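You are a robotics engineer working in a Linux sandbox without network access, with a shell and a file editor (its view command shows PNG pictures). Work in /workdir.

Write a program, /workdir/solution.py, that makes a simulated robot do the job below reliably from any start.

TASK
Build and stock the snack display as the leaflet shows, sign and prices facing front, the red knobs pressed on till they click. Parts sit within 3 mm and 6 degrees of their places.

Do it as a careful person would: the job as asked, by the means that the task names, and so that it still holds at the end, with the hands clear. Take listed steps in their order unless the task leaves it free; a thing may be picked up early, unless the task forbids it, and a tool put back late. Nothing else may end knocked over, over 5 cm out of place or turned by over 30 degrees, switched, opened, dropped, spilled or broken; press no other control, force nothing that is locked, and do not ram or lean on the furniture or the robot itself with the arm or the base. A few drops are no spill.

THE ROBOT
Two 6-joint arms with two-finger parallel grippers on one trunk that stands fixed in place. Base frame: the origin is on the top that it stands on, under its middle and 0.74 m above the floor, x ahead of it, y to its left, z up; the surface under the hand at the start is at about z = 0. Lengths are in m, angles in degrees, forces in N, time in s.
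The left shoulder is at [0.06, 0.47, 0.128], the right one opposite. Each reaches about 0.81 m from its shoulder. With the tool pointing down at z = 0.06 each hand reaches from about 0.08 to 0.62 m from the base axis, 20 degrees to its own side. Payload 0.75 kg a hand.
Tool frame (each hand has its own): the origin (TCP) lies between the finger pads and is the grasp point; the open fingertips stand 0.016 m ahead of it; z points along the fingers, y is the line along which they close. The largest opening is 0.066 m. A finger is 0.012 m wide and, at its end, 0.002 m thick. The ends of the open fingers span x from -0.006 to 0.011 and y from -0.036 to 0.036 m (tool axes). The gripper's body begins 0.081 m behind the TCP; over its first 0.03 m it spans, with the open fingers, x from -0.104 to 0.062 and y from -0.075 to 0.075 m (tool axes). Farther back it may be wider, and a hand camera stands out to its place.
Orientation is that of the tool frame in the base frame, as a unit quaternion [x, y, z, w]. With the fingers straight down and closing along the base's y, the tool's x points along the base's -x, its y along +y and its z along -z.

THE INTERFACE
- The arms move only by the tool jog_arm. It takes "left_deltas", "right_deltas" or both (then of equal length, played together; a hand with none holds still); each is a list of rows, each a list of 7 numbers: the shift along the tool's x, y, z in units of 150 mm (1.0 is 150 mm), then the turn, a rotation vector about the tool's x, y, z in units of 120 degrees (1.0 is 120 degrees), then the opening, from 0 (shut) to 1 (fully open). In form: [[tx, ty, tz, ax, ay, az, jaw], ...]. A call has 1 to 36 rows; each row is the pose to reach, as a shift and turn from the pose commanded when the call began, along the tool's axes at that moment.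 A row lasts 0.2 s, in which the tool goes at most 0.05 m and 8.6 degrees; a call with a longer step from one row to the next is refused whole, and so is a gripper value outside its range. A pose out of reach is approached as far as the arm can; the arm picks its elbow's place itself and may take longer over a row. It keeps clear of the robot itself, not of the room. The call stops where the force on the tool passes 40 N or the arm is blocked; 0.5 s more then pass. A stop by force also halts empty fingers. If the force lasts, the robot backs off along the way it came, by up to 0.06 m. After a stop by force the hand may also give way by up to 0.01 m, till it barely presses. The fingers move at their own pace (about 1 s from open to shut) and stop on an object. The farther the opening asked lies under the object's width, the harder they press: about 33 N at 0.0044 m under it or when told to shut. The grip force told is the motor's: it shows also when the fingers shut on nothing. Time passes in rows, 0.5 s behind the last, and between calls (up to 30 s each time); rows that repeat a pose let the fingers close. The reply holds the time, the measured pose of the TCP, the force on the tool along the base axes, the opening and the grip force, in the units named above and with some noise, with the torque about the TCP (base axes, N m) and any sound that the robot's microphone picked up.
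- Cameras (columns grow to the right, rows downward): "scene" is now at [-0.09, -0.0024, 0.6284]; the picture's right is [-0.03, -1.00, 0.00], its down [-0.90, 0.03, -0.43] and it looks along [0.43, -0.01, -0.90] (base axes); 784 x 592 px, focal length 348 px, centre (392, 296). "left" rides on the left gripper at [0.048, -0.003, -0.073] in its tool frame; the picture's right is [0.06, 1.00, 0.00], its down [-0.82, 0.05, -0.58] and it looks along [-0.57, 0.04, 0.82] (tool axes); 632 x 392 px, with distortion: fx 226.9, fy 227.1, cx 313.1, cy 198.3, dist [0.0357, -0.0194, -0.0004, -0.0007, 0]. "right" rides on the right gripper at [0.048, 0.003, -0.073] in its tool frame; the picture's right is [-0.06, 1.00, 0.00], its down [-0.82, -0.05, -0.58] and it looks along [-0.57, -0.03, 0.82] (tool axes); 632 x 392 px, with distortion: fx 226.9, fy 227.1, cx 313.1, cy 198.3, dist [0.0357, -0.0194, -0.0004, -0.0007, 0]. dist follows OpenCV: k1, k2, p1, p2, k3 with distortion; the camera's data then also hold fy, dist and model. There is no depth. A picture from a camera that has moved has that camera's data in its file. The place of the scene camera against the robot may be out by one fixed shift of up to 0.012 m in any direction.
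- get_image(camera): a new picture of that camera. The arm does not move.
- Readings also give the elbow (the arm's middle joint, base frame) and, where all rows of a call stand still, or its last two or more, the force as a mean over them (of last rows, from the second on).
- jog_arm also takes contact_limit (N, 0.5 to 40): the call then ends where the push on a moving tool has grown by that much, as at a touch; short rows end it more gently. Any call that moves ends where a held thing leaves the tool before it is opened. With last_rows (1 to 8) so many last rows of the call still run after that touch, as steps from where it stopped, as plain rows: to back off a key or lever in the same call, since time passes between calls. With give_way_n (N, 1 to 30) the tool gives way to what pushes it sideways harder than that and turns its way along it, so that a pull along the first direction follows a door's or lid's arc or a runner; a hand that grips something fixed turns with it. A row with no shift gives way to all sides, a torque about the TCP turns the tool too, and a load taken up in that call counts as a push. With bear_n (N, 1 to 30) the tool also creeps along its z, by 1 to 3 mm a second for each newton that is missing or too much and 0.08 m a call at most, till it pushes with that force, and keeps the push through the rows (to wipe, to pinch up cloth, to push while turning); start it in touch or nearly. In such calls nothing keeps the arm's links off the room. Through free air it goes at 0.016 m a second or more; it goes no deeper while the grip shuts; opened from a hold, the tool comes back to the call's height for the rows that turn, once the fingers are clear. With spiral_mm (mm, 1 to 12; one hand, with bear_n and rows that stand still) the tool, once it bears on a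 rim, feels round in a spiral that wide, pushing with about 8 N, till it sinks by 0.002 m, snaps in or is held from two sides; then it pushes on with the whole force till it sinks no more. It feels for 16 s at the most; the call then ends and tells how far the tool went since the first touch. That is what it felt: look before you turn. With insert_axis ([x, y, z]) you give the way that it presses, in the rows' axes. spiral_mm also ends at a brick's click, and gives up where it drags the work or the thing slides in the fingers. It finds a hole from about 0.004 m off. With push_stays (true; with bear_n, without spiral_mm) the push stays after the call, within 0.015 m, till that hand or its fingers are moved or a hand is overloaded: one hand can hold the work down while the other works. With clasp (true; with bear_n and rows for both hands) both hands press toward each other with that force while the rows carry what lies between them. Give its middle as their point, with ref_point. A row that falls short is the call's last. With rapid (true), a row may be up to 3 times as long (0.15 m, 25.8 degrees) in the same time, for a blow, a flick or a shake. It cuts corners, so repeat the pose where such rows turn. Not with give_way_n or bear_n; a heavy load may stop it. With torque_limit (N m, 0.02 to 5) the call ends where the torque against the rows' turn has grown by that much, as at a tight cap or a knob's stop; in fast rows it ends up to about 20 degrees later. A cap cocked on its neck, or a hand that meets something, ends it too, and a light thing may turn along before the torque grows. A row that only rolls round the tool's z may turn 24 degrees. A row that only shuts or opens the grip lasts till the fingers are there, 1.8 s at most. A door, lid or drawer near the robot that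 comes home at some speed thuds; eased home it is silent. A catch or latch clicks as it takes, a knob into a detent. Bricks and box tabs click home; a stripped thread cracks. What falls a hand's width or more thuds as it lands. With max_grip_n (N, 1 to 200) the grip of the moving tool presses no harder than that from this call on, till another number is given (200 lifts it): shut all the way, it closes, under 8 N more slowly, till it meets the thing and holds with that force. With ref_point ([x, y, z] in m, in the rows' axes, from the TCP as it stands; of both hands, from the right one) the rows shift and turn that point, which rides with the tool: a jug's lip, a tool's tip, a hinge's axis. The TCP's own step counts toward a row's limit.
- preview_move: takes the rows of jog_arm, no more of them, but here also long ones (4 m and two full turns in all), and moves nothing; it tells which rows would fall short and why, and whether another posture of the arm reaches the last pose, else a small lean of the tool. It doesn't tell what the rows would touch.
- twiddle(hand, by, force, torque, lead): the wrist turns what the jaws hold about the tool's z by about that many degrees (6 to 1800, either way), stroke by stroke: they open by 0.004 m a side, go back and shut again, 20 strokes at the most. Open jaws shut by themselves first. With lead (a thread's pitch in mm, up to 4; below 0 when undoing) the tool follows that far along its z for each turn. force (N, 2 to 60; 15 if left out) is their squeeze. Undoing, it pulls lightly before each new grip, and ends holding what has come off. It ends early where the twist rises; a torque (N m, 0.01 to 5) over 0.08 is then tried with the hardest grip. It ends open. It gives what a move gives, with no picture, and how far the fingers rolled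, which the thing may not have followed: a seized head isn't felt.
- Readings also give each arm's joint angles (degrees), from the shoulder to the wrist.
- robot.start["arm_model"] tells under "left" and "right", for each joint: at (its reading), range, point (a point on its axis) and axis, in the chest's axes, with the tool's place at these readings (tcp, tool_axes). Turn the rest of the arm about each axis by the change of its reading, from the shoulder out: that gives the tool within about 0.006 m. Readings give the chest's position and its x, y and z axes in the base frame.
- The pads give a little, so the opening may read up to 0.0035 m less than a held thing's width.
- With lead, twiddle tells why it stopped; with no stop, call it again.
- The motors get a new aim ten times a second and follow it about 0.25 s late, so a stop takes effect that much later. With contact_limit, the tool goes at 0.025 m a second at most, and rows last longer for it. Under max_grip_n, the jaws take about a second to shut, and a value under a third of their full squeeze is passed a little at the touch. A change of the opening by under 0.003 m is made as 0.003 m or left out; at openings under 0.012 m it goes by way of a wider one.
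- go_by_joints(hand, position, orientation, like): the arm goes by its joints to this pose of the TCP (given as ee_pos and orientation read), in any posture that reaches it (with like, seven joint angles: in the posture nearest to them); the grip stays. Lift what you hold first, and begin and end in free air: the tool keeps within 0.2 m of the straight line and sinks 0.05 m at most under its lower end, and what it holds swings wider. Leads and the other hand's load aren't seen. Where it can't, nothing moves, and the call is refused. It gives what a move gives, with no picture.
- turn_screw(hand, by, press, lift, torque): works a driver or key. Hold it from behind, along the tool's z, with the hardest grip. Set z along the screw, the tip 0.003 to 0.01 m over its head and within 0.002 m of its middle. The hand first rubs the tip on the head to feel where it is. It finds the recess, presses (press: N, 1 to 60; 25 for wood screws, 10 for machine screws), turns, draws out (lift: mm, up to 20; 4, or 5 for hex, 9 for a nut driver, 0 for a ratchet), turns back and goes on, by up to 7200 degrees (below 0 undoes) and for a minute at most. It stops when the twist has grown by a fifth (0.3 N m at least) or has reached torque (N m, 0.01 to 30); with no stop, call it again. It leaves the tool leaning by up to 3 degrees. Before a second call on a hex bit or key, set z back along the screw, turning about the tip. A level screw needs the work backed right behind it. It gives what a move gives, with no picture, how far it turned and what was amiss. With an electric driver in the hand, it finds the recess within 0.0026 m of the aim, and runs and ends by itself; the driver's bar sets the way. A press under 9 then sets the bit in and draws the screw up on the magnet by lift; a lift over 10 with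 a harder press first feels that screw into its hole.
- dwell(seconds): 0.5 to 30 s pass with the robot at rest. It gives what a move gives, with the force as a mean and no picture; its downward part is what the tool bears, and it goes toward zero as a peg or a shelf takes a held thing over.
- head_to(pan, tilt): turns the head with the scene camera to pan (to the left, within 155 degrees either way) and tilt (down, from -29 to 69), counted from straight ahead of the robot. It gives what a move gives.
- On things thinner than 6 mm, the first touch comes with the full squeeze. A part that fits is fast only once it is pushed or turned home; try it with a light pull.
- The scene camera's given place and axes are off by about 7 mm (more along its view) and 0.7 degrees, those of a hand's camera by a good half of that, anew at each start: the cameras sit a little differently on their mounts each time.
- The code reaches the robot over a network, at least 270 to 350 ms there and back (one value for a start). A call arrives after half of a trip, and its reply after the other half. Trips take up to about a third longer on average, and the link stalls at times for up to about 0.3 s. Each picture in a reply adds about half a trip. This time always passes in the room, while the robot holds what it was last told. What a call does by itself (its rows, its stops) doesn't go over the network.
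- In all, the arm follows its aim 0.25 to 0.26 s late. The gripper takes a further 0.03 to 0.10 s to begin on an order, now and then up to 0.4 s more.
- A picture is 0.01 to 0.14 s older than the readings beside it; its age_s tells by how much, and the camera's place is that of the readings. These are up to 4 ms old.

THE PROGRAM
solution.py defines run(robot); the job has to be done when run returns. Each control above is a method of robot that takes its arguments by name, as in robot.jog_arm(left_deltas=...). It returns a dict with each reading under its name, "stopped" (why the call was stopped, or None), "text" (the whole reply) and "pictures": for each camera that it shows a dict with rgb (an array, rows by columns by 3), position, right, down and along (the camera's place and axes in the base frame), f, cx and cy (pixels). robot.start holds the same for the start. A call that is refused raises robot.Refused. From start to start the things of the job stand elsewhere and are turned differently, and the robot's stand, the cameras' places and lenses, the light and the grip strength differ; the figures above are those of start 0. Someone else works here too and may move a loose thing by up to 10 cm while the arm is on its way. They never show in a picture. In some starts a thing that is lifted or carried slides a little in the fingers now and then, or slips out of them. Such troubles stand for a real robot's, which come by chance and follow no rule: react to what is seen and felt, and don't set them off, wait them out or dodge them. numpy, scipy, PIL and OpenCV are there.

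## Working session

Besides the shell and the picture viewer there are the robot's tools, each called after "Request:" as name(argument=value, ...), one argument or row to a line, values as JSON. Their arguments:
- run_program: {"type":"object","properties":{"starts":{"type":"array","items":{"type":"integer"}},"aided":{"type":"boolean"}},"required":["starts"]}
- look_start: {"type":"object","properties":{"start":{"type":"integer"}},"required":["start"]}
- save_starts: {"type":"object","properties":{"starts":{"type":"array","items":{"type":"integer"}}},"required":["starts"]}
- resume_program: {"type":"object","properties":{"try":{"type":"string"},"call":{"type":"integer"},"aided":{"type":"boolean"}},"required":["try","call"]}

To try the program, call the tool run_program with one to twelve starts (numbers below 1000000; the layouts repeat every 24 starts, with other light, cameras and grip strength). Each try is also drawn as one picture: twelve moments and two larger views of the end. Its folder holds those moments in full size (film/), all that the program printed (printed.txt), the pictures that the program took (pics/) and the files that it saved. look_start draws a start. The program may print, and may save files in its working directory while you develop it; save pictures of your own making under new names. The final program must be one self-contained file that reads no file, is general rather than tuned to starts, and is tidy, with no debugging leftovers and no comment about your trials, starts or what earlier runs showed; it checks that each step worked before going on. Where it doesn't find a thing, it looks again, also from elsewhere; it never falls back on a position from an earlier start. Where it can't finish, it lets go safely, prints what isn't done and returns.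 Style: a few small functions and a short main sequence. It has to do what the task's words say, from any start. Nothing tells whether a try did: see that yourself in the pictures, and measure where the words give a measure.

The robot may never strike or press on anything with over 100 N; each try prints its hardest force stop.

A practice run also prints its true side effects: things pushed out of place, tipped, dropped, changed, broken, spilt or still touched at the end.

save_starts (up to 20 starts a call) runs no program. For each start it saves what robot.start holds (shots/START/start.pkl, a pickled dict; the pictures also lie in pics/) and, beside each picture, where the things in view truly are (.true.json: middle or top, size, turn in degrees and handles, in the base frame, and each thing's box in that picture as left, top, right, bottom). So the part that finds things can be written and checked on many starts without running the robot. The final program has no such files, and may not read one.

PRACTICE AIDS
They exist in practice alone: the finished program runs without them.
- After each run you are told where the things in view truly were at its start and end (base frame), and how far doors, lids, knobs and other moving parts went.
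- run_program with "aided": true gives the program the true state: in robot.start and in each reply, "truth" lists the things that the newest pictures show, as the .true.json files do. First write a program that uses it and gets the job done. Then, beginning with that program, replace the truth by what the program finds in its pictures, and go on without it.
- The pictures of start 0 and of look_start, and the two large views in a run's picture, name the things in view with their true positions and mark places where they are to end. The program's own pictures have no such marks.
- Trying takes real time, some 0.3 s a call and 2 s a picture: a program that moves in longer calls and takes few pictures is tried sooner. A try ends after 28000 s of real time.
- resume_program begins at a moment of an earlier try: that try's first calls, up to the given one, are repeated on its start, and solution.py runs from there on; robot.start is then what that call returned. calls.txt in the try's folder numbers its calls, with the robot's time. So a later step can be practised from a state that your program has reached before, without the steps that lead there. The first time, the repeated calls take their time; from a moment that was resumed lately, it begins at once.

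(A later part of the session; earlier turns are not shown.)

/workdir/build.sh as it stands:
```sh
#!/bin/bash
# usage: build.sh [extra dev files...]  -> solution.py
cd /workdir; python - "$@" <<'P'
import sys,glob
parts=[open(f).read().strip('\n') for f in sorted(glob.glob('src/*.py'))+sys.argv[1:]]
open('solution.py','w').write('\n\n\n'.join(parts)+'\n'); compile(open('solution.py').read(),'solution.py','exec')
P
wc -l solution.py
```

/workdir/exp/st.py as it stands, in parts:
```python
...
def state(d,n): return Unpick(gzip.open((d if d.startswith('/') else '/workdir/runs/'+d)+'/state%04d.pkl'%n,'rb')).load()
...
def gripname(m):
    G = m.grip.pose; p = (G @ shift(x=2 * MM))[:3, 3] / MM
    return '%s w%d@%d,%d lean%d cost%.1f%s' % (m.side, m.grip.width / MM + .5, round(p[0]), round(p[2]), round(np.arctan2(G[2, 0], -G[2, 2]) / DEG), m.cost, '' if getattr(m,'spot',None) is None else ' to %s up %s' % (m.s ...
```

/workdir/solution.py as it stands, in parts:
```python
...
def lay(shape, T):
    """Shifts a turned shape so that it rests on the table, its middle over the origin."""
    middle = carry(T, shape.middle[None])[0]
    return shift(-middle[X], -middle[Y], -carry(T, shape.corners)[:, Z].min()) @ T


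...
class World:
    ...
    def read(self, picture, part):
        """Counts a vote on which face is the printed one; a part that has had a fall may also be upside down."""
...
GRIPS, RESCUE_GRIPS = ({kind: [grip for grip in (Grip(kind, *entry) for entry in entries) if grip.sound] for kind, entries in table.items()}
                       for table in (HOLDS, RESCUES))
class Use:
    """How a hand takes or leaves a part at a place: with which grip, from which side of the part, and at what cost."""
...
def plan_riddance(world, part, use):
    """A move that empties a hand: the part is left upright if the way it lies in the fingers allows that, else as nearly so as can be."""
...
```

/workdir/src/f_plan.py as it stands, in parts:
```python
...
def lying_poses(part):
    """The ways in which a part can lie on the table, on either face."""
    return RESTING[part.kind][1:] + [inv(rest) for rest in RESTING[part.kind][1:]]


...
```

View /workdir/v/a.jpg

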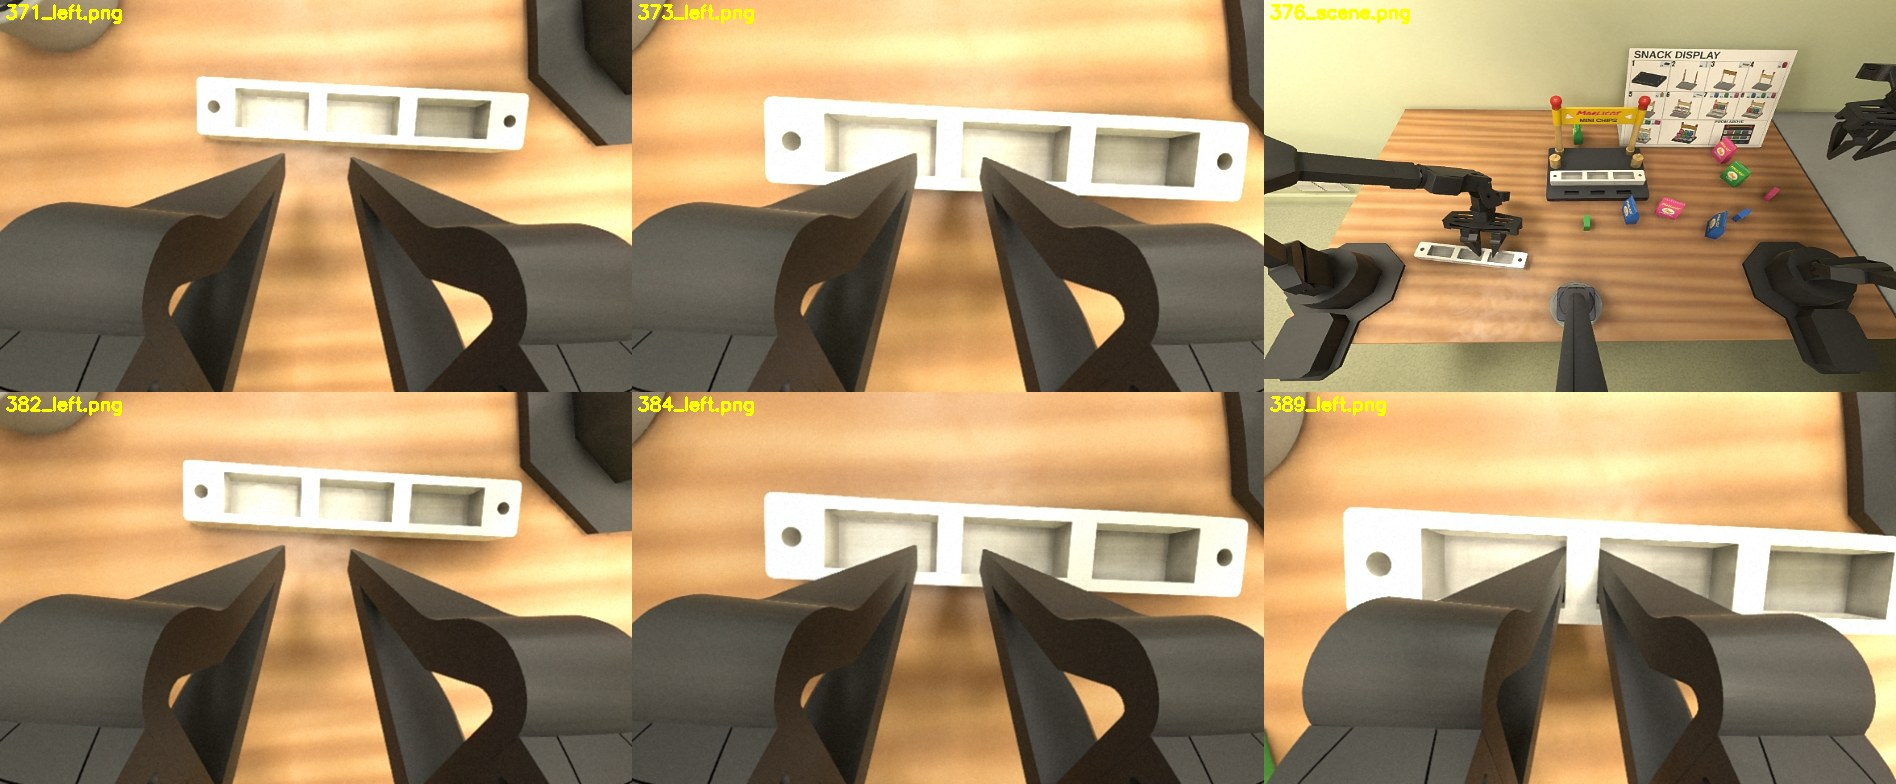

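```bash
cd /workdir && ./build.sh && rm -rf src_037 && cp -r src src_037 && cp solution.py exp/solution_037.py && diff exp/solution_036.py solution.py; grep -n -i "trial\|debug\|earlier\|todo\|truth\|DEV\b\|open(\|/workdir\|pickle" solution.py; grep -n "print(" solution.py; sed -n 1,30p solution.py; export OMP_NUM_THREADS=1; python - <<'P'
exec(open('/workdir/exp/st.py').read())
job=state('032_start92',615); w=job.world
for kind in ('tag','bag','knob'):
    a=[p for p in w.parts if p.kind==kind][-2]
    for rest in lying_poses(a): lay(a.shape,rest)
a=[p for p in w.parts if p.kind=='tag' and not p.seated][0]
print(gripname(plan_riddance(w,a,Use('left',RESCUE_GRIPS['tag'][5],np.eye(4),0))))
P
```

```text
2335 solution.py
1348a1349,1353
> def lying_poses(part):
>     """The ways in which a part can lie on the table, on either face."""
>     return RESTING[part.kind][1:] + [inv(rest) for rest in RESTING[part.kind][1:]]
> 
> 
1352c1357
<     for rest in RESTING[part.kind][1:] * 2:
---
>     for rest in lying_poses(part):
1399c1404
<     for k, rest in enumerate([np.eye(4), *swings, *RESTING[part.kind][1:], *inv(np.array(RESTING[part.kind][1:]))]):
---
>     for k, rest in enumerate([np.eye(4), *swings, *lying_poses(part)]):
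470:    """The gains that give the table its usual colour, kept near those of the camera's earlier pictures."""
2074:    def read_print(self, part):
2234:                self.read_print(part)
2245:                self.read_print(part)
2308:                print(f'Trouble: {trouble}')
2328:        print('Not in place: ' + ', '.join(missing) if missing else 'The display is built and stocked.')
"""Builds and stocks the snack display.

All parts are known solids. Their outlines are fitted to the pictures, and one Kalman filter keeps the
poses of the parts together with the errors of the arms and cameras. Every part is then picked, measured
in the fingers, lined up over its seat, let in and checked, in the order of the leaflet.
"""
import collections
import contextlib
import copy
import functools
import itertools

import cv2
import numpy as np
from scipy.spatial.transform import Rotation

MM, DEG = 0.001, np.pi / 180
X, Y, Z = 0, 1, 2
RANDOM = np.random.default_rng(1)


class Trouble(Exception):
    """A step did not work."""


# ---------------------------------------------------------------- poses (4 x 4, also in stacks)

def spin(axis, angle):
    T = np.zeros(np.shape(angle) + (4, 4)) + np.eye(4)
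    i, j = (axis + 1) % 3, (axis + 2) % 3
left w36@0,16 lean-90 cost0.4 to [0.5  0.23 0.01] up [-0.  -0.6  0.8]
```

Request:
run_program(
  starts=[120,121,122,123,124,125,126,127,128,129,130,131],
)

```text
start 120: the program ran to its end; ended at 828 s after 362 calls; force stops 0; side effects: none; picture: runs/037_start120/film.png
truly, at the start (base frame, m): display plinth middle [0.348, -0.066, 0.018], turned -87.0 degrees; riser middle [0.176, 0.012, 0.027], turned -144.0 degrees; bag shelf middle [0.004, 0.265, 0.012], turned 115.0 degrees; pink mini bag middle [0.245, -0.288, 0.04], turned 56.0 degrees; green mini bag middle [0.335, -0.424, 0.04], turned -132.0 degrees; blue mini bag middle [0.097, -0.302, 0.04], turned 164.0 degrees; sign mast middle [0.422, -0.231, 0.104], turned -82.0 degrees; riser middle [0.082, -0.051, 0.027], turned 103.0 degrees; bag shelf middle [0.311, 0.359, 0.012], turned -77.0 degrees; pink mini bag middle [0.415, -0.43, 0.04], turned -34.0 degrees; green mini bag middle [0.154, -0.201, 0.04], turned 37.0 degrees; blue mini bag middle [0.259, -0.453, 0.04], turned 123.0 degrees; sign mast middle [0.425, -0.349, 0.104], turned -67.0 degrees; header sign middle [0.5, 0.264, 0.028], turned 81.0 degrees; pink price tag middle [0.382, -0.518, 0.016], turned 153.0 degrees; green price tag middle [0.266, -0.365, 0.016], turned 44.0 degrees
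truly, at the end (base frame, m): display plinth middle [0.348, -0.066, 0.018], turned -87.0 degrees; riser middle [0.367, 0.043, 0.049], turned -90.0 degrees; bag shelf middle [0.313, -0.068, 0.034], turned -87.0 degrees; pink mini bag middle [0.245, -0.288, 0.04], turned 56.0 degrees; green mini bag middle [0.335, -0.424, 0.04], turned -132.0 degrees; blue mini bag middle [0.097, -0.302, 0.04], turned 164.0 degrees; sign mast middle [0.421, 0.036, 0.114], turned 46.0 degrees; riser middle [0.378, -0.173, 0.049], turned -89.0 degrees; bag shelf middle [0.35, 0.395, 0.012], turned -73.0 degrees; pink mini bag middle [0.415, -0.43, 0.04], turned -34.0 degrees; green mini bag middle [0.154, -0.201, 0.04], turned 37.0 degrees; blue mini bag middle [0.259, -0.453, 0.04], turned 123.0 degrees; sign mast middle [0.432, -0.159, 0.114], turned -23.0 degrees; header sign middle [0.427, -0.062, 0.178], turned -87.0 degrees; pink price tag middle [0.382, -0.518, 0.016], turned 153.0 degrees; green price tag middle [0.266, -0.365, 0.016], turned 44.0 degrees
Trouble: the shelf is not where it was
Trouble: no hand can take the shelf any further
Trouble: no hand can take the shelf any further
Trouble: no hand can take the shelf any further
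Trouble: no hand can take the shelf any further
Trouble: no hand can take the shelf any further
Trouble: no hand can take the shelf any further
Trouble: no hand can take the shelf any further
Trouble: no hand can take the shelf any further
Trouble: no hand can take the shelf any further
Trouble: no hand can take the shelf any further
Not in place: upper shelf, upper green bag, upper pink bag, upper blue bag, lower green bag, lower pink bag, lower blue bag, pink tag, green tag, blue tag

start 121: the program ran to its end; ended at 433 s after 145 calls; force stops 0; side effects: none; picture: runs/037_start121/film.png
truly, at the start (base frame, m): display plinth middle [0.39, 0.008, 0.018], turned -89.0 degrees; riser middle [0.173, 0.304, 0.027], turned -127.0 degrees; bag shelf middle [0.368, 0.336, 0.012], turned 93.0 degrees; pink mini bag middle [0.358, -0.31, 0.04], turned -100.0 degrees; green mini bag middle [0.225, -0.48, 0.04], turned -107.0 degrees; blue mini bag middle [0.215, 0.075, 0.04], turned -166.0 degrees; sign mast middle [0.391, -0.165, 0.104], turned -89.0 degrees; riser middle [0.072, 0.113, 0.027], turned -174.0 degrees; bag shelf middle [0.58, 0.22, 0.012], turned -105.0 degrees; pink mini bag middle [0.464, -0.288, 0.04], turned 16.0 degrees; green mini bag middle [0.064, -0.282, 0.04], turned 15.0 degrees; blue mini bag middle [0.185, -0.272, 0.04], turned 166.0 degrees; sign mast middle [0.44, -0.2, 0.104], turned -78.0 degrees; header sign middle [0.467, 0.365, 0.028], turned 103.0 degrees; pink price tag middle [0.368, -0.242, 0.016], turned 48.0 degrees; green price tag middle [0.321, -0.178, 0.016], turned -166.0 degrees
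truly, at the end (base frame, m): display plinth middle [0.39, 0.008, 0.018], turned -89.0 degrees; riser middle [0.173, 0.304, 0.027], turned -127.0 degrees; bag shelf middle [0.368, 0.336, 0.012], turned 93.0 degrees; pink mini bag middle [0.358, -0.31, 0.04], turned -100.0 degrees; green mini bag middle [0.225, -0.48, 0.04], turned -107.0 degrees; blue mini bag middle [0.215, 0.075, 0.04], turned -166.0 degrees; sign mast middle [0.521, -0.13, 0.01], turned 168.0 degrees; riser middle [0.072, 0.113, 0.027], turned -174.0 degrees; bag shelf middle [0.58, 0.22, 0.012], turned -105.0 degrees; pink mini bag middle [0.464, -0.288, 0.04], turned 16.0 degrees; green mini bag middle [0.064, -0.282, 0.04], turned 15.0 degrees; blue mini bag middle [0.185, -0.272, 0.04], turned 166.0 degrees; sign mast middle [0.467, 0.108, 0.114], turned 37.0 degrees; header sign middle [0.467, 0.365, 0.028], turned 103.0 degrees; pink price tag middle [0.368, -0.242, 0.016], turned 48.0 degrees; green price tag middle [0.321, -0.178, 0.016], turned -166.0 degrees
Trouble: the mast has slipped out of the fingers
Trouble: the fingers shut on 0 mm, which is not the mast
Trouble: no hand can take the mast any further
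Trouble: no hand can take the mast any further
Trouble: no hand can take the mast any further
Trouble: no hand can take the mast any further
Trouble: no hand can take the mast any further
Trouble: no hand can take the mast any further
Trouble: no hand can take the mast any further
Trouble: no hand can take the mast any further
Trouble: no hand can take the mast any further
Not in place: right mast, header, left knob, right knob, left riser, right riser, lower shelf, upper shelf, upper green bag, upper pink bag, upper blue bag, lower green bag, lower pink bag, lower blue bag, pink tag, green tag, blue tag

start 122: the program ran to its end; ended at 1310 s after 517 calls; force stops 0; side effects: none; picture: runs/037_start122/film.png
truly, at the start (base frame, m): display plinth middle [0.269, -0.06, 0.018], turned -4.0 degrees; riser middle [0.243, 0.206, 0.027], turned -19.0 degrees; bag shelf middle [0.322, 0.232, 0.012], turned -90.0 degrees; pink mini bag middle [0.501, -0.072, 0.04], turned -100.0 degrees; green mini bag middle [0.336, -0.376, 0.04], turned 175.0 degrees; blue mini bag middle [0.528, 0.019, 0.04], turned -53.0 degrees; sign mast middle [0.443, -0.209, 0.104], turned -111.0 degrees; riser middle [0.389, 0.097, 0.027], turned 178.0 degrees; bag shelf middle [0.404, 0.259, 0.012], turned -91.0 degrees; pink mini bag middle [0.136, -0.246, 0.04], turned 104.0 degrees; green mini bag middle [0.473, -0.438, 0.04], turned -145.0 degrees; blue mini bag middle [0.212, -0.494, 0.04], turned 85.0 degrees; sign mast middle [0.484, -0.281, 0.104], turned -79.0 degrees; header sign middle [0.526, 0.341, 0.028], turned 48.0 degrees; pink price tag middle [0.362, -0.234, 0.016], turned 151.0 degrees; green price tag middle [0.436, -0.259, 0.016],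 turned -77.0 degrees
truly, at the end (base frame, m): display plinth middle [0.269, -0.06, 0.018], turned -4.0 degrees; riser middle [0.379, -0.044, 0.049], turned 121.0 degrees; bag shelf middle [0.267, -0.096, 0.034], turned -4.0 degrees; pink mini bag middle [0.501, -0.072, 0.04], turned -100.0 degrees; green mini bag middle [0.336, -0.376, 0.04], turned 175.0 degrees; blue mini bag middle [0.525, 0.018, 0.04], turned -58.0 degrees; sign mast middle [0.177, 0.024, 0.114], turned 58.0 degrees; riser middle [0.163, -0.029, 0.049], turned -107.0 degrees; bag shelf middle [0.434, 0.001, 0.021], turned 104.0 degrees; pink mini bag middle [0.136, -0.246, 0.04], turned 104.0 degrees; green mini bag middle [0.473, -0.438, 0.04], turned -145.0 degrees; blue mini bag middle [0.212, -0.494, 0.04], turned 85.0 degrees; sign mast middle [0.372, 0.011, 0.114], turned -50.0 degrees; header sign middle [0.275, 0.017, 0.178], turned -4.0 degrees; pink price tag middle [0.362, -0.234, 0.016], turned 151.0 degrees; green price tag middle [0.436, -0.259, 0.016], turned -77.0 degrees
Trouble: the masts do not stand ready for the header
Trouble: the mast does not sit in its place
Trouble: the knob has slipped out of the fingers
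Trouble: the shelf is not where it was
Trouble: the shelf is not where it was
Trouble: no hand can take the shelf any further
Trouble: no hand can take the shelf any further
Trouble: no hand can take the shelf any further
Trouble: no hand can take the shelf any further
Trouble: no hand can take the shelf any further
Trouble: no hand can take the shelf any further
Trouble: no hand can take the shelf any further
Trouble: no hand can take the shelf any further
Trouble: no hand can take the shelf any further
Trouble: no hand can take the shelf any further
Not in place: upper shelf, upper green bag, upper pink bag, upper blue bag, lower green bag, lower pink bag, lower blue bag, pink tag, green tag, blue tag

start 123: the program ran to its end; ended at 2026 s after 896 calls; force stops 0; side effects: none; picture: runs/037_start123/film.png
truly, at the start (base frame, m): display plinth middle [0.387, 0.062, 0.018], turned -100.0 degrees; riser middle [0.201, 0.075, 0.027], turned 141.0 degrees; bag shelf middle [0.326, 0.359, 0.012], turned -92.0 degrees; pink mini bag middle [0.178, -0.201, 0.04], turned -143.0 degrees; green mini bag middle [0.215, -0.321, 0.04], turned 75.0 degrees; blue mini bag middle [0.262, -0.417, 0.04], turned 99.0 degrees; sign mast middle [0.491, -0.168, 0.104], turned -61.0 degrees; riser middle [0.474, 0.253, 0.027], turned -90.0 degrees; bag shelf middle [0.394, 0.373, 0.012], turned -92.0 degrees; pink mini bag middle [0.475, -0.264, 0.04], turned -94.0 degrees; green mini bag middle [0.385, -0.144, 0.04], turned -143.0 degrees; blue mini bag middle [0.31, -0.272, 0.04], turned 43.0 degrees; sign mast middle [0.413, -0.202, 0.104], turned -59.0 degrees; header sign middle [0.588, 0.368, 0.028], turned -45.0 degrees; pink price tag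 middle [0.195, -0.13, 0.016], turned 55.0 degrees; green price tag middle [0.345, -0.355, 0.016], turned -44.0 degrees
truly, at the end (base frame, m): display plinth middle [0.387, 0.062, 0.018], turned -100.0 degrees; riser middle [0.428, 0.165, 0.049], turned -139.0 degrees; bag shelf middle [0.409, 0.058, 0.074], turned 80.0 degrees; pink mini bag middle [0.361, 0.133, 0.07], turned 81.0 degrees; green mini bag middle [0.351, 0.068, 0.07], turned -99.0 degrees; blue mini bag middle [0.341, 0.003, 0.07], turned -99.0 degrees; sign mast middle [0.48, 0.145, 0.114], turned -80.0 degrees; riser middle [0.392, -0.049, 0.049], turned -55.0 degrees; bag shelf middle [0.351, 0.068, 0.034], turned 81.0 degrees; pink mini bag middle [0.42, 0.124, 0.11], turned -100.0 degrees; green mini bag middle [0.409, 0.058, 0.11], turned -100.0 degrees; blue mini bag middle [0.399, -0.006, 0.11], turned -99.0 degrees; sign mast middle [0.448, -0.048, 0.114], turned -81.0 degrees; header sign middle [0.464, 0.049, 0.178], turned -100.0 degrees; pink price tag middle [0.317, 0.14, 0.026], turned -99.0 degrees; green price tag middle [0.306, 0.075, 0.026], turned -100.0 degrees
Trouble: the mast does not go in
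Trouble: the mast has slipped out of the fingers
Trouble: the riser is not where it was
Trouble: the riser has shifted in the fingers
Trouble: the riser is not where it was
The display is built and stocked.

start 124: the program ran to its end; ended at 1622 s after 737 calls; force stops 0; side effects: none; picture: runs/037_start124/film.png
truly, at the start (base frame, m): display plinth middle [0.321, 0.014, 0.018], turned 91.0 degrees; riser middle [-0.014, 0.2, 0.027], turned 104.0 degrees; bag shelf middle [0.289, 0.29, 0.012], turned -89.0 degrees; pink mini bag middle [0.024, -0.287, 0.04], turned 159.0 degrees; green mini bag middle [0.175, -0.244, 0.04], turned 162.0 degrees; blue mini bag middle [0.246, -0.466, 0.04], turned 89.0 degrees; sign mast middle [0.382, -0.239, 0.104], turned -115.0 degrees; riser middle [0.138, 0.047, 0.027], turned 63.0 degrees; bag shelf middle [0.385, 0.334, 0.012], turned 99.0 degrees; pink mini bag middle [0.268, -0.303, 0.04], turned 162.0 degrees; green mini bag middle [0.378, -0.319, 0.04], turned 178.0 degrees; blue mini bag middle [0.158, -0.081, 0.04], turned 103.0 degrees; sign mast middle [0.327, -0.221, 0.104], turned -105.0 degrees; header sign middle [0.546, 0.221, 0.028], turned 97.0 degrees; pink price tag middle [0.095, -0.232, 0.016], turned -7.0 degrees; green price tag middle [0.09, -0.021, 0.016], turned 113.0 degrees
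truly, at the end (base frame, m): display plinth middle [0.321, 0.014, 0.018], turned 91.0 degrees; riser middle [0.295, 0.122, 0.049], turned 136.0 degrees; bag shelf middle [0.298, 0.014, 0.074], turned -89.0 degrees; pink mini bag middle [0.358, -0.052, 0.07], turned 92.0 degrees; green mini bag middle [0.356, 0.015, 0.07], turned 92.0 degrees; blue mini bag middle [0.354, 0.08, 0.07], turned 92.0 degrees; sign mast middle [0.241, 0.11, 0.114], turned -100.0 degrees; riser middle [0.3, -0.094, 0.049], turned 96.0 degrees; bag shelf middle [0.357, 0.015, 0.034], turned 92.0 degrees; pink mini bag middle [0.3, -0.051, 0.11], turned 91.0 degrees; green mini bag middle [0.298, 0.015, 0.11], turned -89.0 degrees; blue mini bag middle [0.296, 0.081, 0.11], turned 91.0 degrees; sign mast middle [0.245, -0.086, 0.114], turned 47.0 degrees; header sign middle [0.243, 0.011, 0.178], turned 91.0 degrees; pink price tag middle [0.405, -0.049, 0.026], turned 92.0 degrees; green price tag middle [0.403, 0.016, 0.026], turned 92.0 degrees
Trouble: the right arm cannot reach that far
The display is built and stocked.

start 125: the program ran to its end; ended at 1697 s after 867 calls; force stops 0; side effects: none; picture: runs/037_start125/film.png
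truly, at the start (base frame, m): display plinth middle [0.277, 0.057, 0.018], turned -80.0 degrees; riser middle [0.081, 0.29, 0.027], turned 139.0 degrees; bag shelf middle [0.227, 0.367, 0.012], turned -91.0 degrees; pink mini bag middle [0.345, -0.39, 0.04], turned -135.0 degrees; green mini bag middle [0.23, -0.303, 0.04], turned 80.0 degrees; blue mini bag middle [0.374, -0.278, 0.04], turned 176.0 degrees; sign mast middle [0.308, -0.127, 0.104], turned -108.0 degrees; riser middle [0.029, 0.115, 0.027], turned 176.0 degrees; bag shelf middle [0.326, 0.402, 0.012], turned -88.0 degrees; pink mini bag middle [0.135, -0.177, 0.04], turned -105.0 degrees; green mini bag middle [0.023, -0.25, 0.04], turned -93.0 degrees; blue mini bag middle [0.272, -0.403, 0.04], turned 55.0 degrees; sign mast middle [0.318, -0.177, 0.104], turned -111.0 degrees; header sign middle [0.477, 0.261, 0.028], turned -113.0 degrees; pink price tag middle [0.094, 0.037, 0.016], turned -33.0 degrees; green price tag middle [0.193, -0.184, 0.016], turned -84.0 degrees
truly, at the end (base frame, m): display plinth middle [0.277, 0.057, 0.018], turned -80.0 degrees; riser middle [0.282, 0.167, 0.049], turned -99.0 degrees; bag shelf middle [0.3, 0.061, 0.074], turned 100.0 degrees; pink mini bag middle [0.289, 0.126, 0.11], turned 100.0 degrees; green mini bag middle [0.299, 0.061, 0.11], turned -80.0 degrees; blue mini bag middle [0.311, -0.005, 0.11], turned -80.0 degrees; sign mast middle [0.337, 0.167, 0.114], turned -118.0 degrees; riser middle [0.319, -0.045, 0.049], turned -61.0 degrees; bag shelf middle [0.242, 0.051, 0.034], turned 100.0 degrees; pink mini bag middle [0.231, 0.117, 0.07], turned 100.0 degrees; green mini bag middle [0.242, 0.052, 0.07], turned 100.0 degrees; blue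 mini bag middle [0.254, -0.013, 0.07], turned -80.0 degrees; sign mast middle [0.371, -0.026, 0.114], turned -136.0 degrees; header sign middle [0.354, 0.07, 0.178], turned -80.0 degrees; pink price tag middle [0.185, 0.108, 0.026], turned -80.0 degrees; green price tag middle [0.197, 0.043, 0.026], turned -80.0 degrees
The display is built and stocked.

start 126: the program ran to its end; ended at 1812 s after 880 calls; force stops 0; side effects: none; picture: runs/037_start126/film.png
truly, at the start (base frame, m): display plinth middle [0.335, 0.017, 0.018], turned -88.0 degrees; riser middle [0.035, 0.114, 0.027], turned -40.0 degrees; bag shelf middle [0.27, 0.323, 0.012], turned -88.0 degrees; pink mini bag middle [0.336, -0.269, 0.04], turned -123.0 degrees; green mini bag middle [0.03, -0.266, 0.04], turned 89.0 degrees; blue mini bag middle [0.246, -0.194, 0.04], turned 143.0 degrees; sign mast middle [0.336, -0.153, 0.104], turned -89.0 degrees; riser middle [0.15, -0.061, 0.027], turned 129.0 degrees; bag shelf middle [0.367, 0.309, 0.012], turned -87.0 degrees; pink mini bag middle [0.094, -0.318, 0.04], turned -94.0 degrees; green mini bag middle [0.183, -0.351, 0.04], turned 48.0 degrees; blue mini bag middle [0.094, -0.176, 0.04], turned 32.0 degrees; sign mast middle [0.417, -0.19, 0.104], turned -96.0 degrees; header sign middle [0.524, 0.256, 0.028], turned 34.0 degrees; pink price tag middle [0.283, -0.439, 0.016], turned 39.0 degrees; green price tag middle [0.175, 0.111, 0.016], turned 92.0 degrees
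truly, at the end (base frame, m): display plinth middle [0.335, 0.017, 0.018], turned -88.0 degrees; riser middle [0.364, -0.09, 0.049], turned 79.0 degrees; bag shelf middle [0.359, 0.018, 0.074], turned 93.0 degrees; pink mini bag middle [0.355, 0.084, 0.11], turned 93.0 degrees; green mini bag middle [0.3, 0.016, 0.07], turned -87.0 degrees; blue mini bag middle [0.303, -0.05, 0.07], turned -87.0 degrees; sign mast middle [0.409, 0.118, 0.114], turned -87.0 degrees; riser middle [0.354, 0.126, 0.049], turned -32.0 degrees; bag shelf middle [0.299, 0.016, 0.034], turned 93.0 degrees; pink mini bag middle [0.296, 0.081, 0.07], turned 93.0 degrees; green mini bag middle [0.359, 0.018, 0.11], turned -87.0 degrees; blue mini bag middle [0.362, -0.048, 0.11], turned -87.0 degrees; sign mast middle [0.417, -0.078, 0.114], turned -92.0 degrees; header sign middle [0.413, 0.02, 0.178], turned -88.0 degrees; pink price tag middle [0.25, 0.08, 0.026], turned -88.0 degrees; green price tag middle [0.254, 0.014, 0.026], turned -88.0 degrees
Trouble: the knob is not where it was
Trouble: the green bag has shifted in the fingers
Trouble: the pink bag has shifted in the fingers
Trouble: the left arm cannot tip the green tag into its place
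The display is built and stocked.

start 127: the simulator could not run this start; take another

start 128: the program ran to its end; ended at 1399 s after 660 calls; force stops 0; side effects: none; picture: runs/037_start128/film.png
truly, at the start (base frame, m): display plinth middle [0.292, 0.036, 0.018], turned 13.0 degrees; riser middle [0.157, 0.23, 0.027], turned -1.0 degrees; bag shelf middle [0.265, 0.308, 0.012], turned -91.0 degrees; pink mini bag middle [0.346, -0.332, 0.04], turned -15.0 degrees; green mini bag middle [0.341, -0.458, 0.04], turned -42.0 degrees; blue mini bag middle [0.51, 0.0, 0.04], turned -60.0 degrees; sign mast middle [0.373, -0.136, 0.104], turned -106.0 degrees; riser middle [0.514, 0.294, 0.027], turned 172.0 degrees; bag shelf middle [0.342, 0.308, 0.012], turned -90.0 degrees; pink mini bag middle [0.241, -0.352, 0.04], turned -68.0 degrees; green mini bag middle [0.2, -0.211, 0.04], turned 52.0 degrees; blue mini bag middle [0.042, -0.203, 0.04], turned 180.0 degrees; sign mast middle [0.35, -0.276, 0.104], turned -71.0 degrees; header sign middle [0.48, 0.387, 0.028], turned -20.0 degrees; pink price tag middle [0.418, -0.308, 0.016], turned -58.0 degrees; green price tag middle [0.14, -0.162, 0.016], turned -135.0 degrees
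truly, at the end (base frame, m): display plinth middle [0.292, 0.036, 0.018], turned 13.0 degrees; bag shelf middle [0.286, 0.059, 0.074], turned -167.0 degrees; pink mini bag middle [0.222, 0.044, 0.11], turned -167.0 degrees; green mini bag middle [0.299, 0.001, 0.07], turned -167.0 degrees; blue mini bag middle [0.35, 0.074, 0.11], turned 12.0 degrees; sign mast middle [0.37, 0.134, 0.114], turned -122.0 degrees; riser middle [0.181, 0.034, 0.049], turned 76.0 degrees; bag shelf middle [0.3, 0.0, 0.034], turned -167.0 degrees; pink mini bag middle [0.235, -0.014, 0.07], turned -167.0 degrees; green mini bag middle [0.287, 0.06, 0.11], turned 13.0 degrees; blue mini bag middle [0.365, 0.016, 0.07], turned -167.0 degrees; sign mast middle [0.179, 0.09, 0.114], turned -57.0 degrees; header sign middle [0.275, 0.112, 0.178], turned 13.0 degrees; pink price tag middle [0.246, -0.059, 0.026], turned 13.0 degrees; green price tag middle [0.31, -0.044, 0.026], turned 13.0 degrees; blue price tag middle [0.375, -0.029, 0.026], turned 13.0 degrees
Trouble: the mast has slipped out of the fingers
Trouble: the shelf has slipped out of the fingers
Trouble: the shelf has slipped out of the fingers
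The display is built and stocked.

start 129: the program ran to its end; ended at 1595 s after 720 calls; force stops 0; side effects: none; picture: runs/037_start129/film.png
truly, at the start (base frame, m): display plinth middle [0.359, 0.072, 0.018], turned -91.0 degrees; riser middle [0.164, 0.288, 0.027], turned -64.0 degrees; bag shelf middle [0.317, 0.401, 0.012], turned -86.0 degrees; pink mini bag middle [0.323, -0.352, 0.04], turned -80.0 degrees; green mini bag middle [0.095, 0.022, 0.04], turned -82.0 degrees; blue mini bag middle [0.238, -0.257, 0.04], turned -76.0 degrees; sign mast middle [0.43, -0.103, 0.104], turned -95.0 degrees; riser middle [0.464, 0.318, 0.027], turned 145.0 degrees; bag shelf middle [0.402, 0.378, 0.012], turned -90.0 degrees; pink mini bag middle [0.355, -0.442, 0.04], turned -10.0 degrees; green mini bag middle [0.126, -0.105, 0.04], turned -55.0 degrees; blue mini bag middle [0.44, -0.394, 0.04], turned 117.0 degrees; sign mast middle [0.415, -0.216, 0.104], turned -66.0 degrees; header sign middle [0.611, 0.399, 0.028], turned 91.0 degrees; pink price tag middle [0.269, -0.115, 0.016], turned -48.0 degrees; green price tag middle [0.169, 0.224, 0.016], turned 73.0 degrees
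truly, at the end (base frame, m): display plinth middle [0.359, 0.072, 0.018], turned -91.0 degrees; riser middle [0.38, -0.036, 0.049], turned 126.0 degrees; bag shelf middle [0.382, 0.072, 0.074], turned 89.0 degrees; pink mini bag middle [0.324, 0.14, 0.07], turned -91.0 degrees; green mini bag middle [0.323, 0.073, 0.07], turned 89.0 degrees; blue mini bag middle [0.38, 0.005, 0.11], turned 89.0 degrees; sign mast middle [0.44, 0.168, 0.114], turned -119.0 degrees; bag shelf middle [0.323, 0.074, 0.034], turned 89.0 degrees; pink mini bag middle [0.383, 0.138, 0.11], turned 89.0 degrees; green mini bag middle [0.382, 0.073, 0.11], turned 89.0 degrees; blue mini bag middle [0.323, 0.007, 0.07], turned 89.0 degrees; sign mast middle [0.436, -0.027, 0.114], turned 66.0 degrees; header sign middle [0.438, 0.07, 0.178], turned -91.0 degrees; pink price tag middle [0.279, 0.14, 0.026], turned -91.0 degrees; green price tag middle [0.278, 0.074, 0.026], turned -91.0 degrees; blue price tag middle [0.276, 0.008, 0.026], turned -90.0 degrees
Trouble: the left arm cannot reach that far
Trouble: the riser is not where it was
Trouble: the right arm fell short (stopped in row 16 (right hand): the held thing left the tool; the commanded pose is now the measured one)
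The display is built and stocked.

start 130: the program ran to its end; ended at 1383 s after 681 calls; force stops 0; side effects: none; picture: runs/037_start130/film.png
truly, at the start (base frame, m): display plinth middle [0.362, -0.012, 0.018], turned -93.0 degrees; riser middle [0.189, 0.213, 0.027], turned -75.0 degrees; bag shelf middle [0.312, 0.319, 0.012], turned 88.0 degrees; pink mini bag middle [0.241, -0.446, 0.04], turned -59.0 degrees; green mini bag middle [0.437, -0.34, 0.04], turned -69.0 degrees; blue mini bag middle [0.07, -0.19, 0.04], turned 119.0 degrees; sign mast middle [0.426, -0.219, 0.104], turned -122.0 degrees; riser middle [0.217, 0.068, 0.027], turned -122.0 degrees; bag shelf middle [0.414, 0.355, 0.012], turned -90.0 degrees; pink mini bag middle [0.268, -0.269, 0.04], turned -107.0 degrees; green mini bag middle [0.512, 0.14, 0.04], turned 53.0 degrees; blue mini bag middle [0.358, -0.258, 0.04], turned 13.0 degrees; sign mast middle [0.456, -0.273, 0.104], turned -74.0 degrees; header sign middle [0.555, 0.352, 0.028], turned 148.0 degrees; pink price tag middle [0.405, -0.465, 0.016], turned -168.0 degrees; green price tag middle [0.371, -0.311, 0.016], turned 131.0 degrees
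truly, at the end (base frame, m): display plinth middle [0.362, -0.012, 0.018], turned -93.0 degrees; riser middle [0.379, -0.121, 0.049], turned 87.0 degrees; bag shelf middle [0.385, -0.014, 0.074], turned -93.0 degrees; pink mini bag middle [0.328, 0.056, 0.07], turned 87.0 degrees; green mini bag middle [0.384, -0.013, 0.11], turned -93.0 degrees; blue mini bag middle [0.321, -0.077, 0.07], turned -93.0 degrees; sign mast middle [0.445, 0.081, 0.114], turned -13.0 degrees; riser middle [0.391, 0.094, 0.049], turned -57.0 degrees; bag shelf middle [0.325, -0.011, 0.034], turned 87.0 degrees; pink mini bag middle [0.389, 0.052, 0.11], turned 87.0 degrees; green mini bag middle [0.325, -0.01, 0.07], turned 87.0 degrees; blue mini bag middle [0.381, -0.08, 0.11], turned -93.0 degrees; sign mast middle [0.434, -0.114, 0.114], turned 72.0 degrees; header sign middle [0.44, -0.016, 0.178], turned -93.0 degrees; pink price tag middle [0.284, 0.058, 0.026], turned -93.0 degrees; green price tag middle [0.28, -0.008, 0.026], turned -93.0 degrees
The display is built and stocked.

start 131: the program ran to its end; ended at 1645 s after 738 calls; force stops 0; side effects: none; picture: runs/037_start131/film.png
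truly, at the start (base frame, m): display plinth middle [0.426, 0.1, 0.018], turned -179.0 degrees; riser middle [0.232, 0.276, 0.027], turned -33.0 degrees; bag shelf middle [0.328, 0.511, 0.012], turned -88.0 degrees; pink mini bag middle [0.296, -0.121, 0.04], turned 55.0 degrees; green mini bag middle [0.439, -0.417, 0.04], turned 34.0 degrees; blue mini bag middle [0.249, 0.007, 0.04], turned 114.0 degrees; sign mast middle [0.4, -0.185, 0.104], turned -72.0 degrees; riser middle [0.498, 0.271, 0.027], turned 56.0 degrees; bag shelf middle [0.414, 0.342, 0.012], turned -92.0 degrees; pink mini bag middle [0.141, -0.336, 0.04], turned 9.0 degrees; green mini bag middle [0.187, -0.192, 0.04], turned 74.0 degrees; blue mini bag middle [0.315, -0.045, 0.04], turned -160.0 degrees; sign mast middle [0.4, -0.081, 0.104], turned -110.0 degrees; header sign middle [0.607, 0.327, 0.028], turned -93.0 degrees; pink price tag middle [0.321, -0.201, 0.016], turned -117.0 degrees; green price tag middle [0.463, -0.079, 0.016], turned -137.0 degrees
truly, at the end (base frame, m): display plinth middle [0.426, 0.1, 0.018], turned -179.0 degrees; riser middle [0.319, 0.074, 0.049], turned 105.0 degrees; bag shelf middle [0.427, 0.076, 0.074], turned 1.0 degrees; pink mini bag middle [0.494, 0.078, 0.11], turned -179.0 degrees; green mini bag middle [0.427, 0.076, 0.11], turned -179.0 degrees; blue mini bag middle [0.36, 0.074, 0.11], turned 1.0 degrees; sign mast middle [0.33, 0.02, 0.114], turned -71.0 degrees; riser middle [0.535, 0.078, 0.049], turned 87.0 degrees; bag shelf middle [0.425, 0.136, 0.034], turned 1.0 degrees; pink mini bag middle [0.492, 0.138, 0.07], turned 1.0 degrees; green mini bag middle [0.426, 0.136, 0.07], turned 1.0 degrees; blue mini bag middle [0.36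, 0.136, 0.07], turned 1.0 degrees; sign mast middle [0.526, 0.023, 0.114], turned -21.0 degrees; header sign middle [0.428, 0.021, 0.178], turned -179.0 degrees; pink price tag middle [0.492, 0.182, 0.026], turned -179.0 degrees; green price tag middle [0.426, 0.181, 0.026], turned -179.0 degrees
The display is built and stocked.
```

```bash
cd /workdir; python - <<'P'
import json,glob
for s in (120,121,122):
    d='/workdir/runs/037_start%d'%s
    F=sorted(glob.glob(d+'/pics/*.png'),key=lambda f:int(f.split('/')[-1].split('_')[0]))
    print(s,' '.join(f.split('/')[-1][:-4].replace('_left','L').replace('_right','R').replace('_scene','S') for f in F[-62:]))
P
cat exp/lean96.py | head -40; cat exp/pics.py
```

```text
120 285L 288L 289S 293R 295R 299R 303R 306R 312R 314R 317R 318S 322L 324L 325S 327S 329L 331L 333L 336L 337S 340L 342L 347L 350L 354L 360L 362L 364L 367L 368S 369S 371S 372S 373S 374S 375S 376S 377S 378S 379S 380S 381S 382S 383S 384S 385S 386S 387S 388S 389S 390S 391S 392S 393S 394S 395S 396S 397S 398S 399S 400S
121 024R 028R 033R 037L 041R 043S 049L 057S 059S 061L 064L 066L 070R 073R 077R 078S 081R 088R 092R 095R 098R 100R 106R 109R 112R 113S 120R 129S 132S 134R 136R 138R 142R 143S 144S 146S 147S 148S 149S 150S 151S 152S 153S 154S 155S 156S 157S 158S 159S 160S 161S 162S 163S 164S 165S 166S 167S 168S 169S 170S 171S 172S
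122 438L 440L 443L 445L 446S 450L 452L 456L 458L 463L 469R 471R 475R 478R 481R 483R 485R 491R 493R 497R 501R 502S 504S 506R 508R 510R 513L 516R 519R 524R 525S 526S 529S 530S 531S 532S 533S 534S 535S 536S 537S 538S 539S 540S 541S 542S 543S 544S 545S 546S 547S 548S 549S 550S 551S 552S 553S 554S 555S 556S 557S 558S
exec(open("/workdir/exp/st.py").read()); DEV={}
R='/workdir/runs/033_start96/pics/'
class Fake:
    def __init__(s): s.start=dict(pickle.load(open('/workdir/shots/0/start.pkl','rb')),pictures={c:loadpic(R+'000_%s.png'%c) for c in ('scene','left','right')}); s.n=8
    def get_image(s,camera): return dict(pictures={camera:loadpic(R+'%03d_%s.png'%(s.n,camera))})
def base():
    r=Fake(); j=Job(r); w=j.world
    for s,t in w.tools.items(): t.move_to(inverse(s,shift(0.25,0.45*SIDES[s],0.28)@spin(Y,np.pi)))
    j.glance()
    for n,c in ((11,'right'),(14,'right'),(18,'right'),(24,'left'),(27,'left')):
        r.n=n; j.look(j.arms[c],w.plinth)
    for s,t in w.tools.items(): t.move_to(inverse(s,shift(0.25,0.45*SIDES[s],0.28)@spin(Y,np.pi)))
    for seat in j.seats[:4]: seat.fill(w,next(filter(seat.takes,w.parts))); seat.part.known=True
    r.n=346; w.track(j.snap('scene')); w.track(j.snap('scene'))
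    return r,j
if __name__=='__main__':
    r,j=base(); print(j.world.plinth.middle(), six(j.world.plinth.pose()))
    DEV={}
    for extra in (None,(2,2),(3,1.5)):
      for n in (159,192,238,240,249,276,278,286,298,311,346):
        r.n=n; k=copy.deepcopy(j); k.robot=r; w=k.world; p=k.snap('scene'); h=k.sign.part
        e=extra or (0,0)
        h.loosen(np.diag(np.square([0,0,0,4*DEG,e[1]*DEG,e[0]*DEG])), w.plinth.pose() @ shift(y=MAST_Y * MM, z=(PLATE - SOCKET) * MM))
        f=w.fit(p,h); v=w.confirm(p,h)
        print(extra,n,'e%.2f p%.2f s%.0f n%d'%(f.edges,f.paint,f.surprise,f.count),v,six(inv(k.sign.home(w))@h.pose()),sits(h,k.sign.home(w)))
import sys,glob,cv2,numpy as np
run=sys.argv[1]; ims=[]
for n in sys.argv[2:]:
    f=glob.glob('/workdir/runs/%s/pics/%03d_*.png'%(run,int(n)))[0]
    im=cv2.imread(f); im=cv2.resize(im,(632,392)) if im.shape[1]!=632 else im
    cv2.putText(im,f.split('/')[-1],(5,18),0,.6,(0,255,255),2); ims.append(im)
while len(ims)%3: ims.append(ims[0]*0)
cv2.imwrite('/workdir/v/a.jpg',np.vstack([np.hstack(ims[i:i+3]) for i in range(0,len(ims),3)]),[1,88])
```

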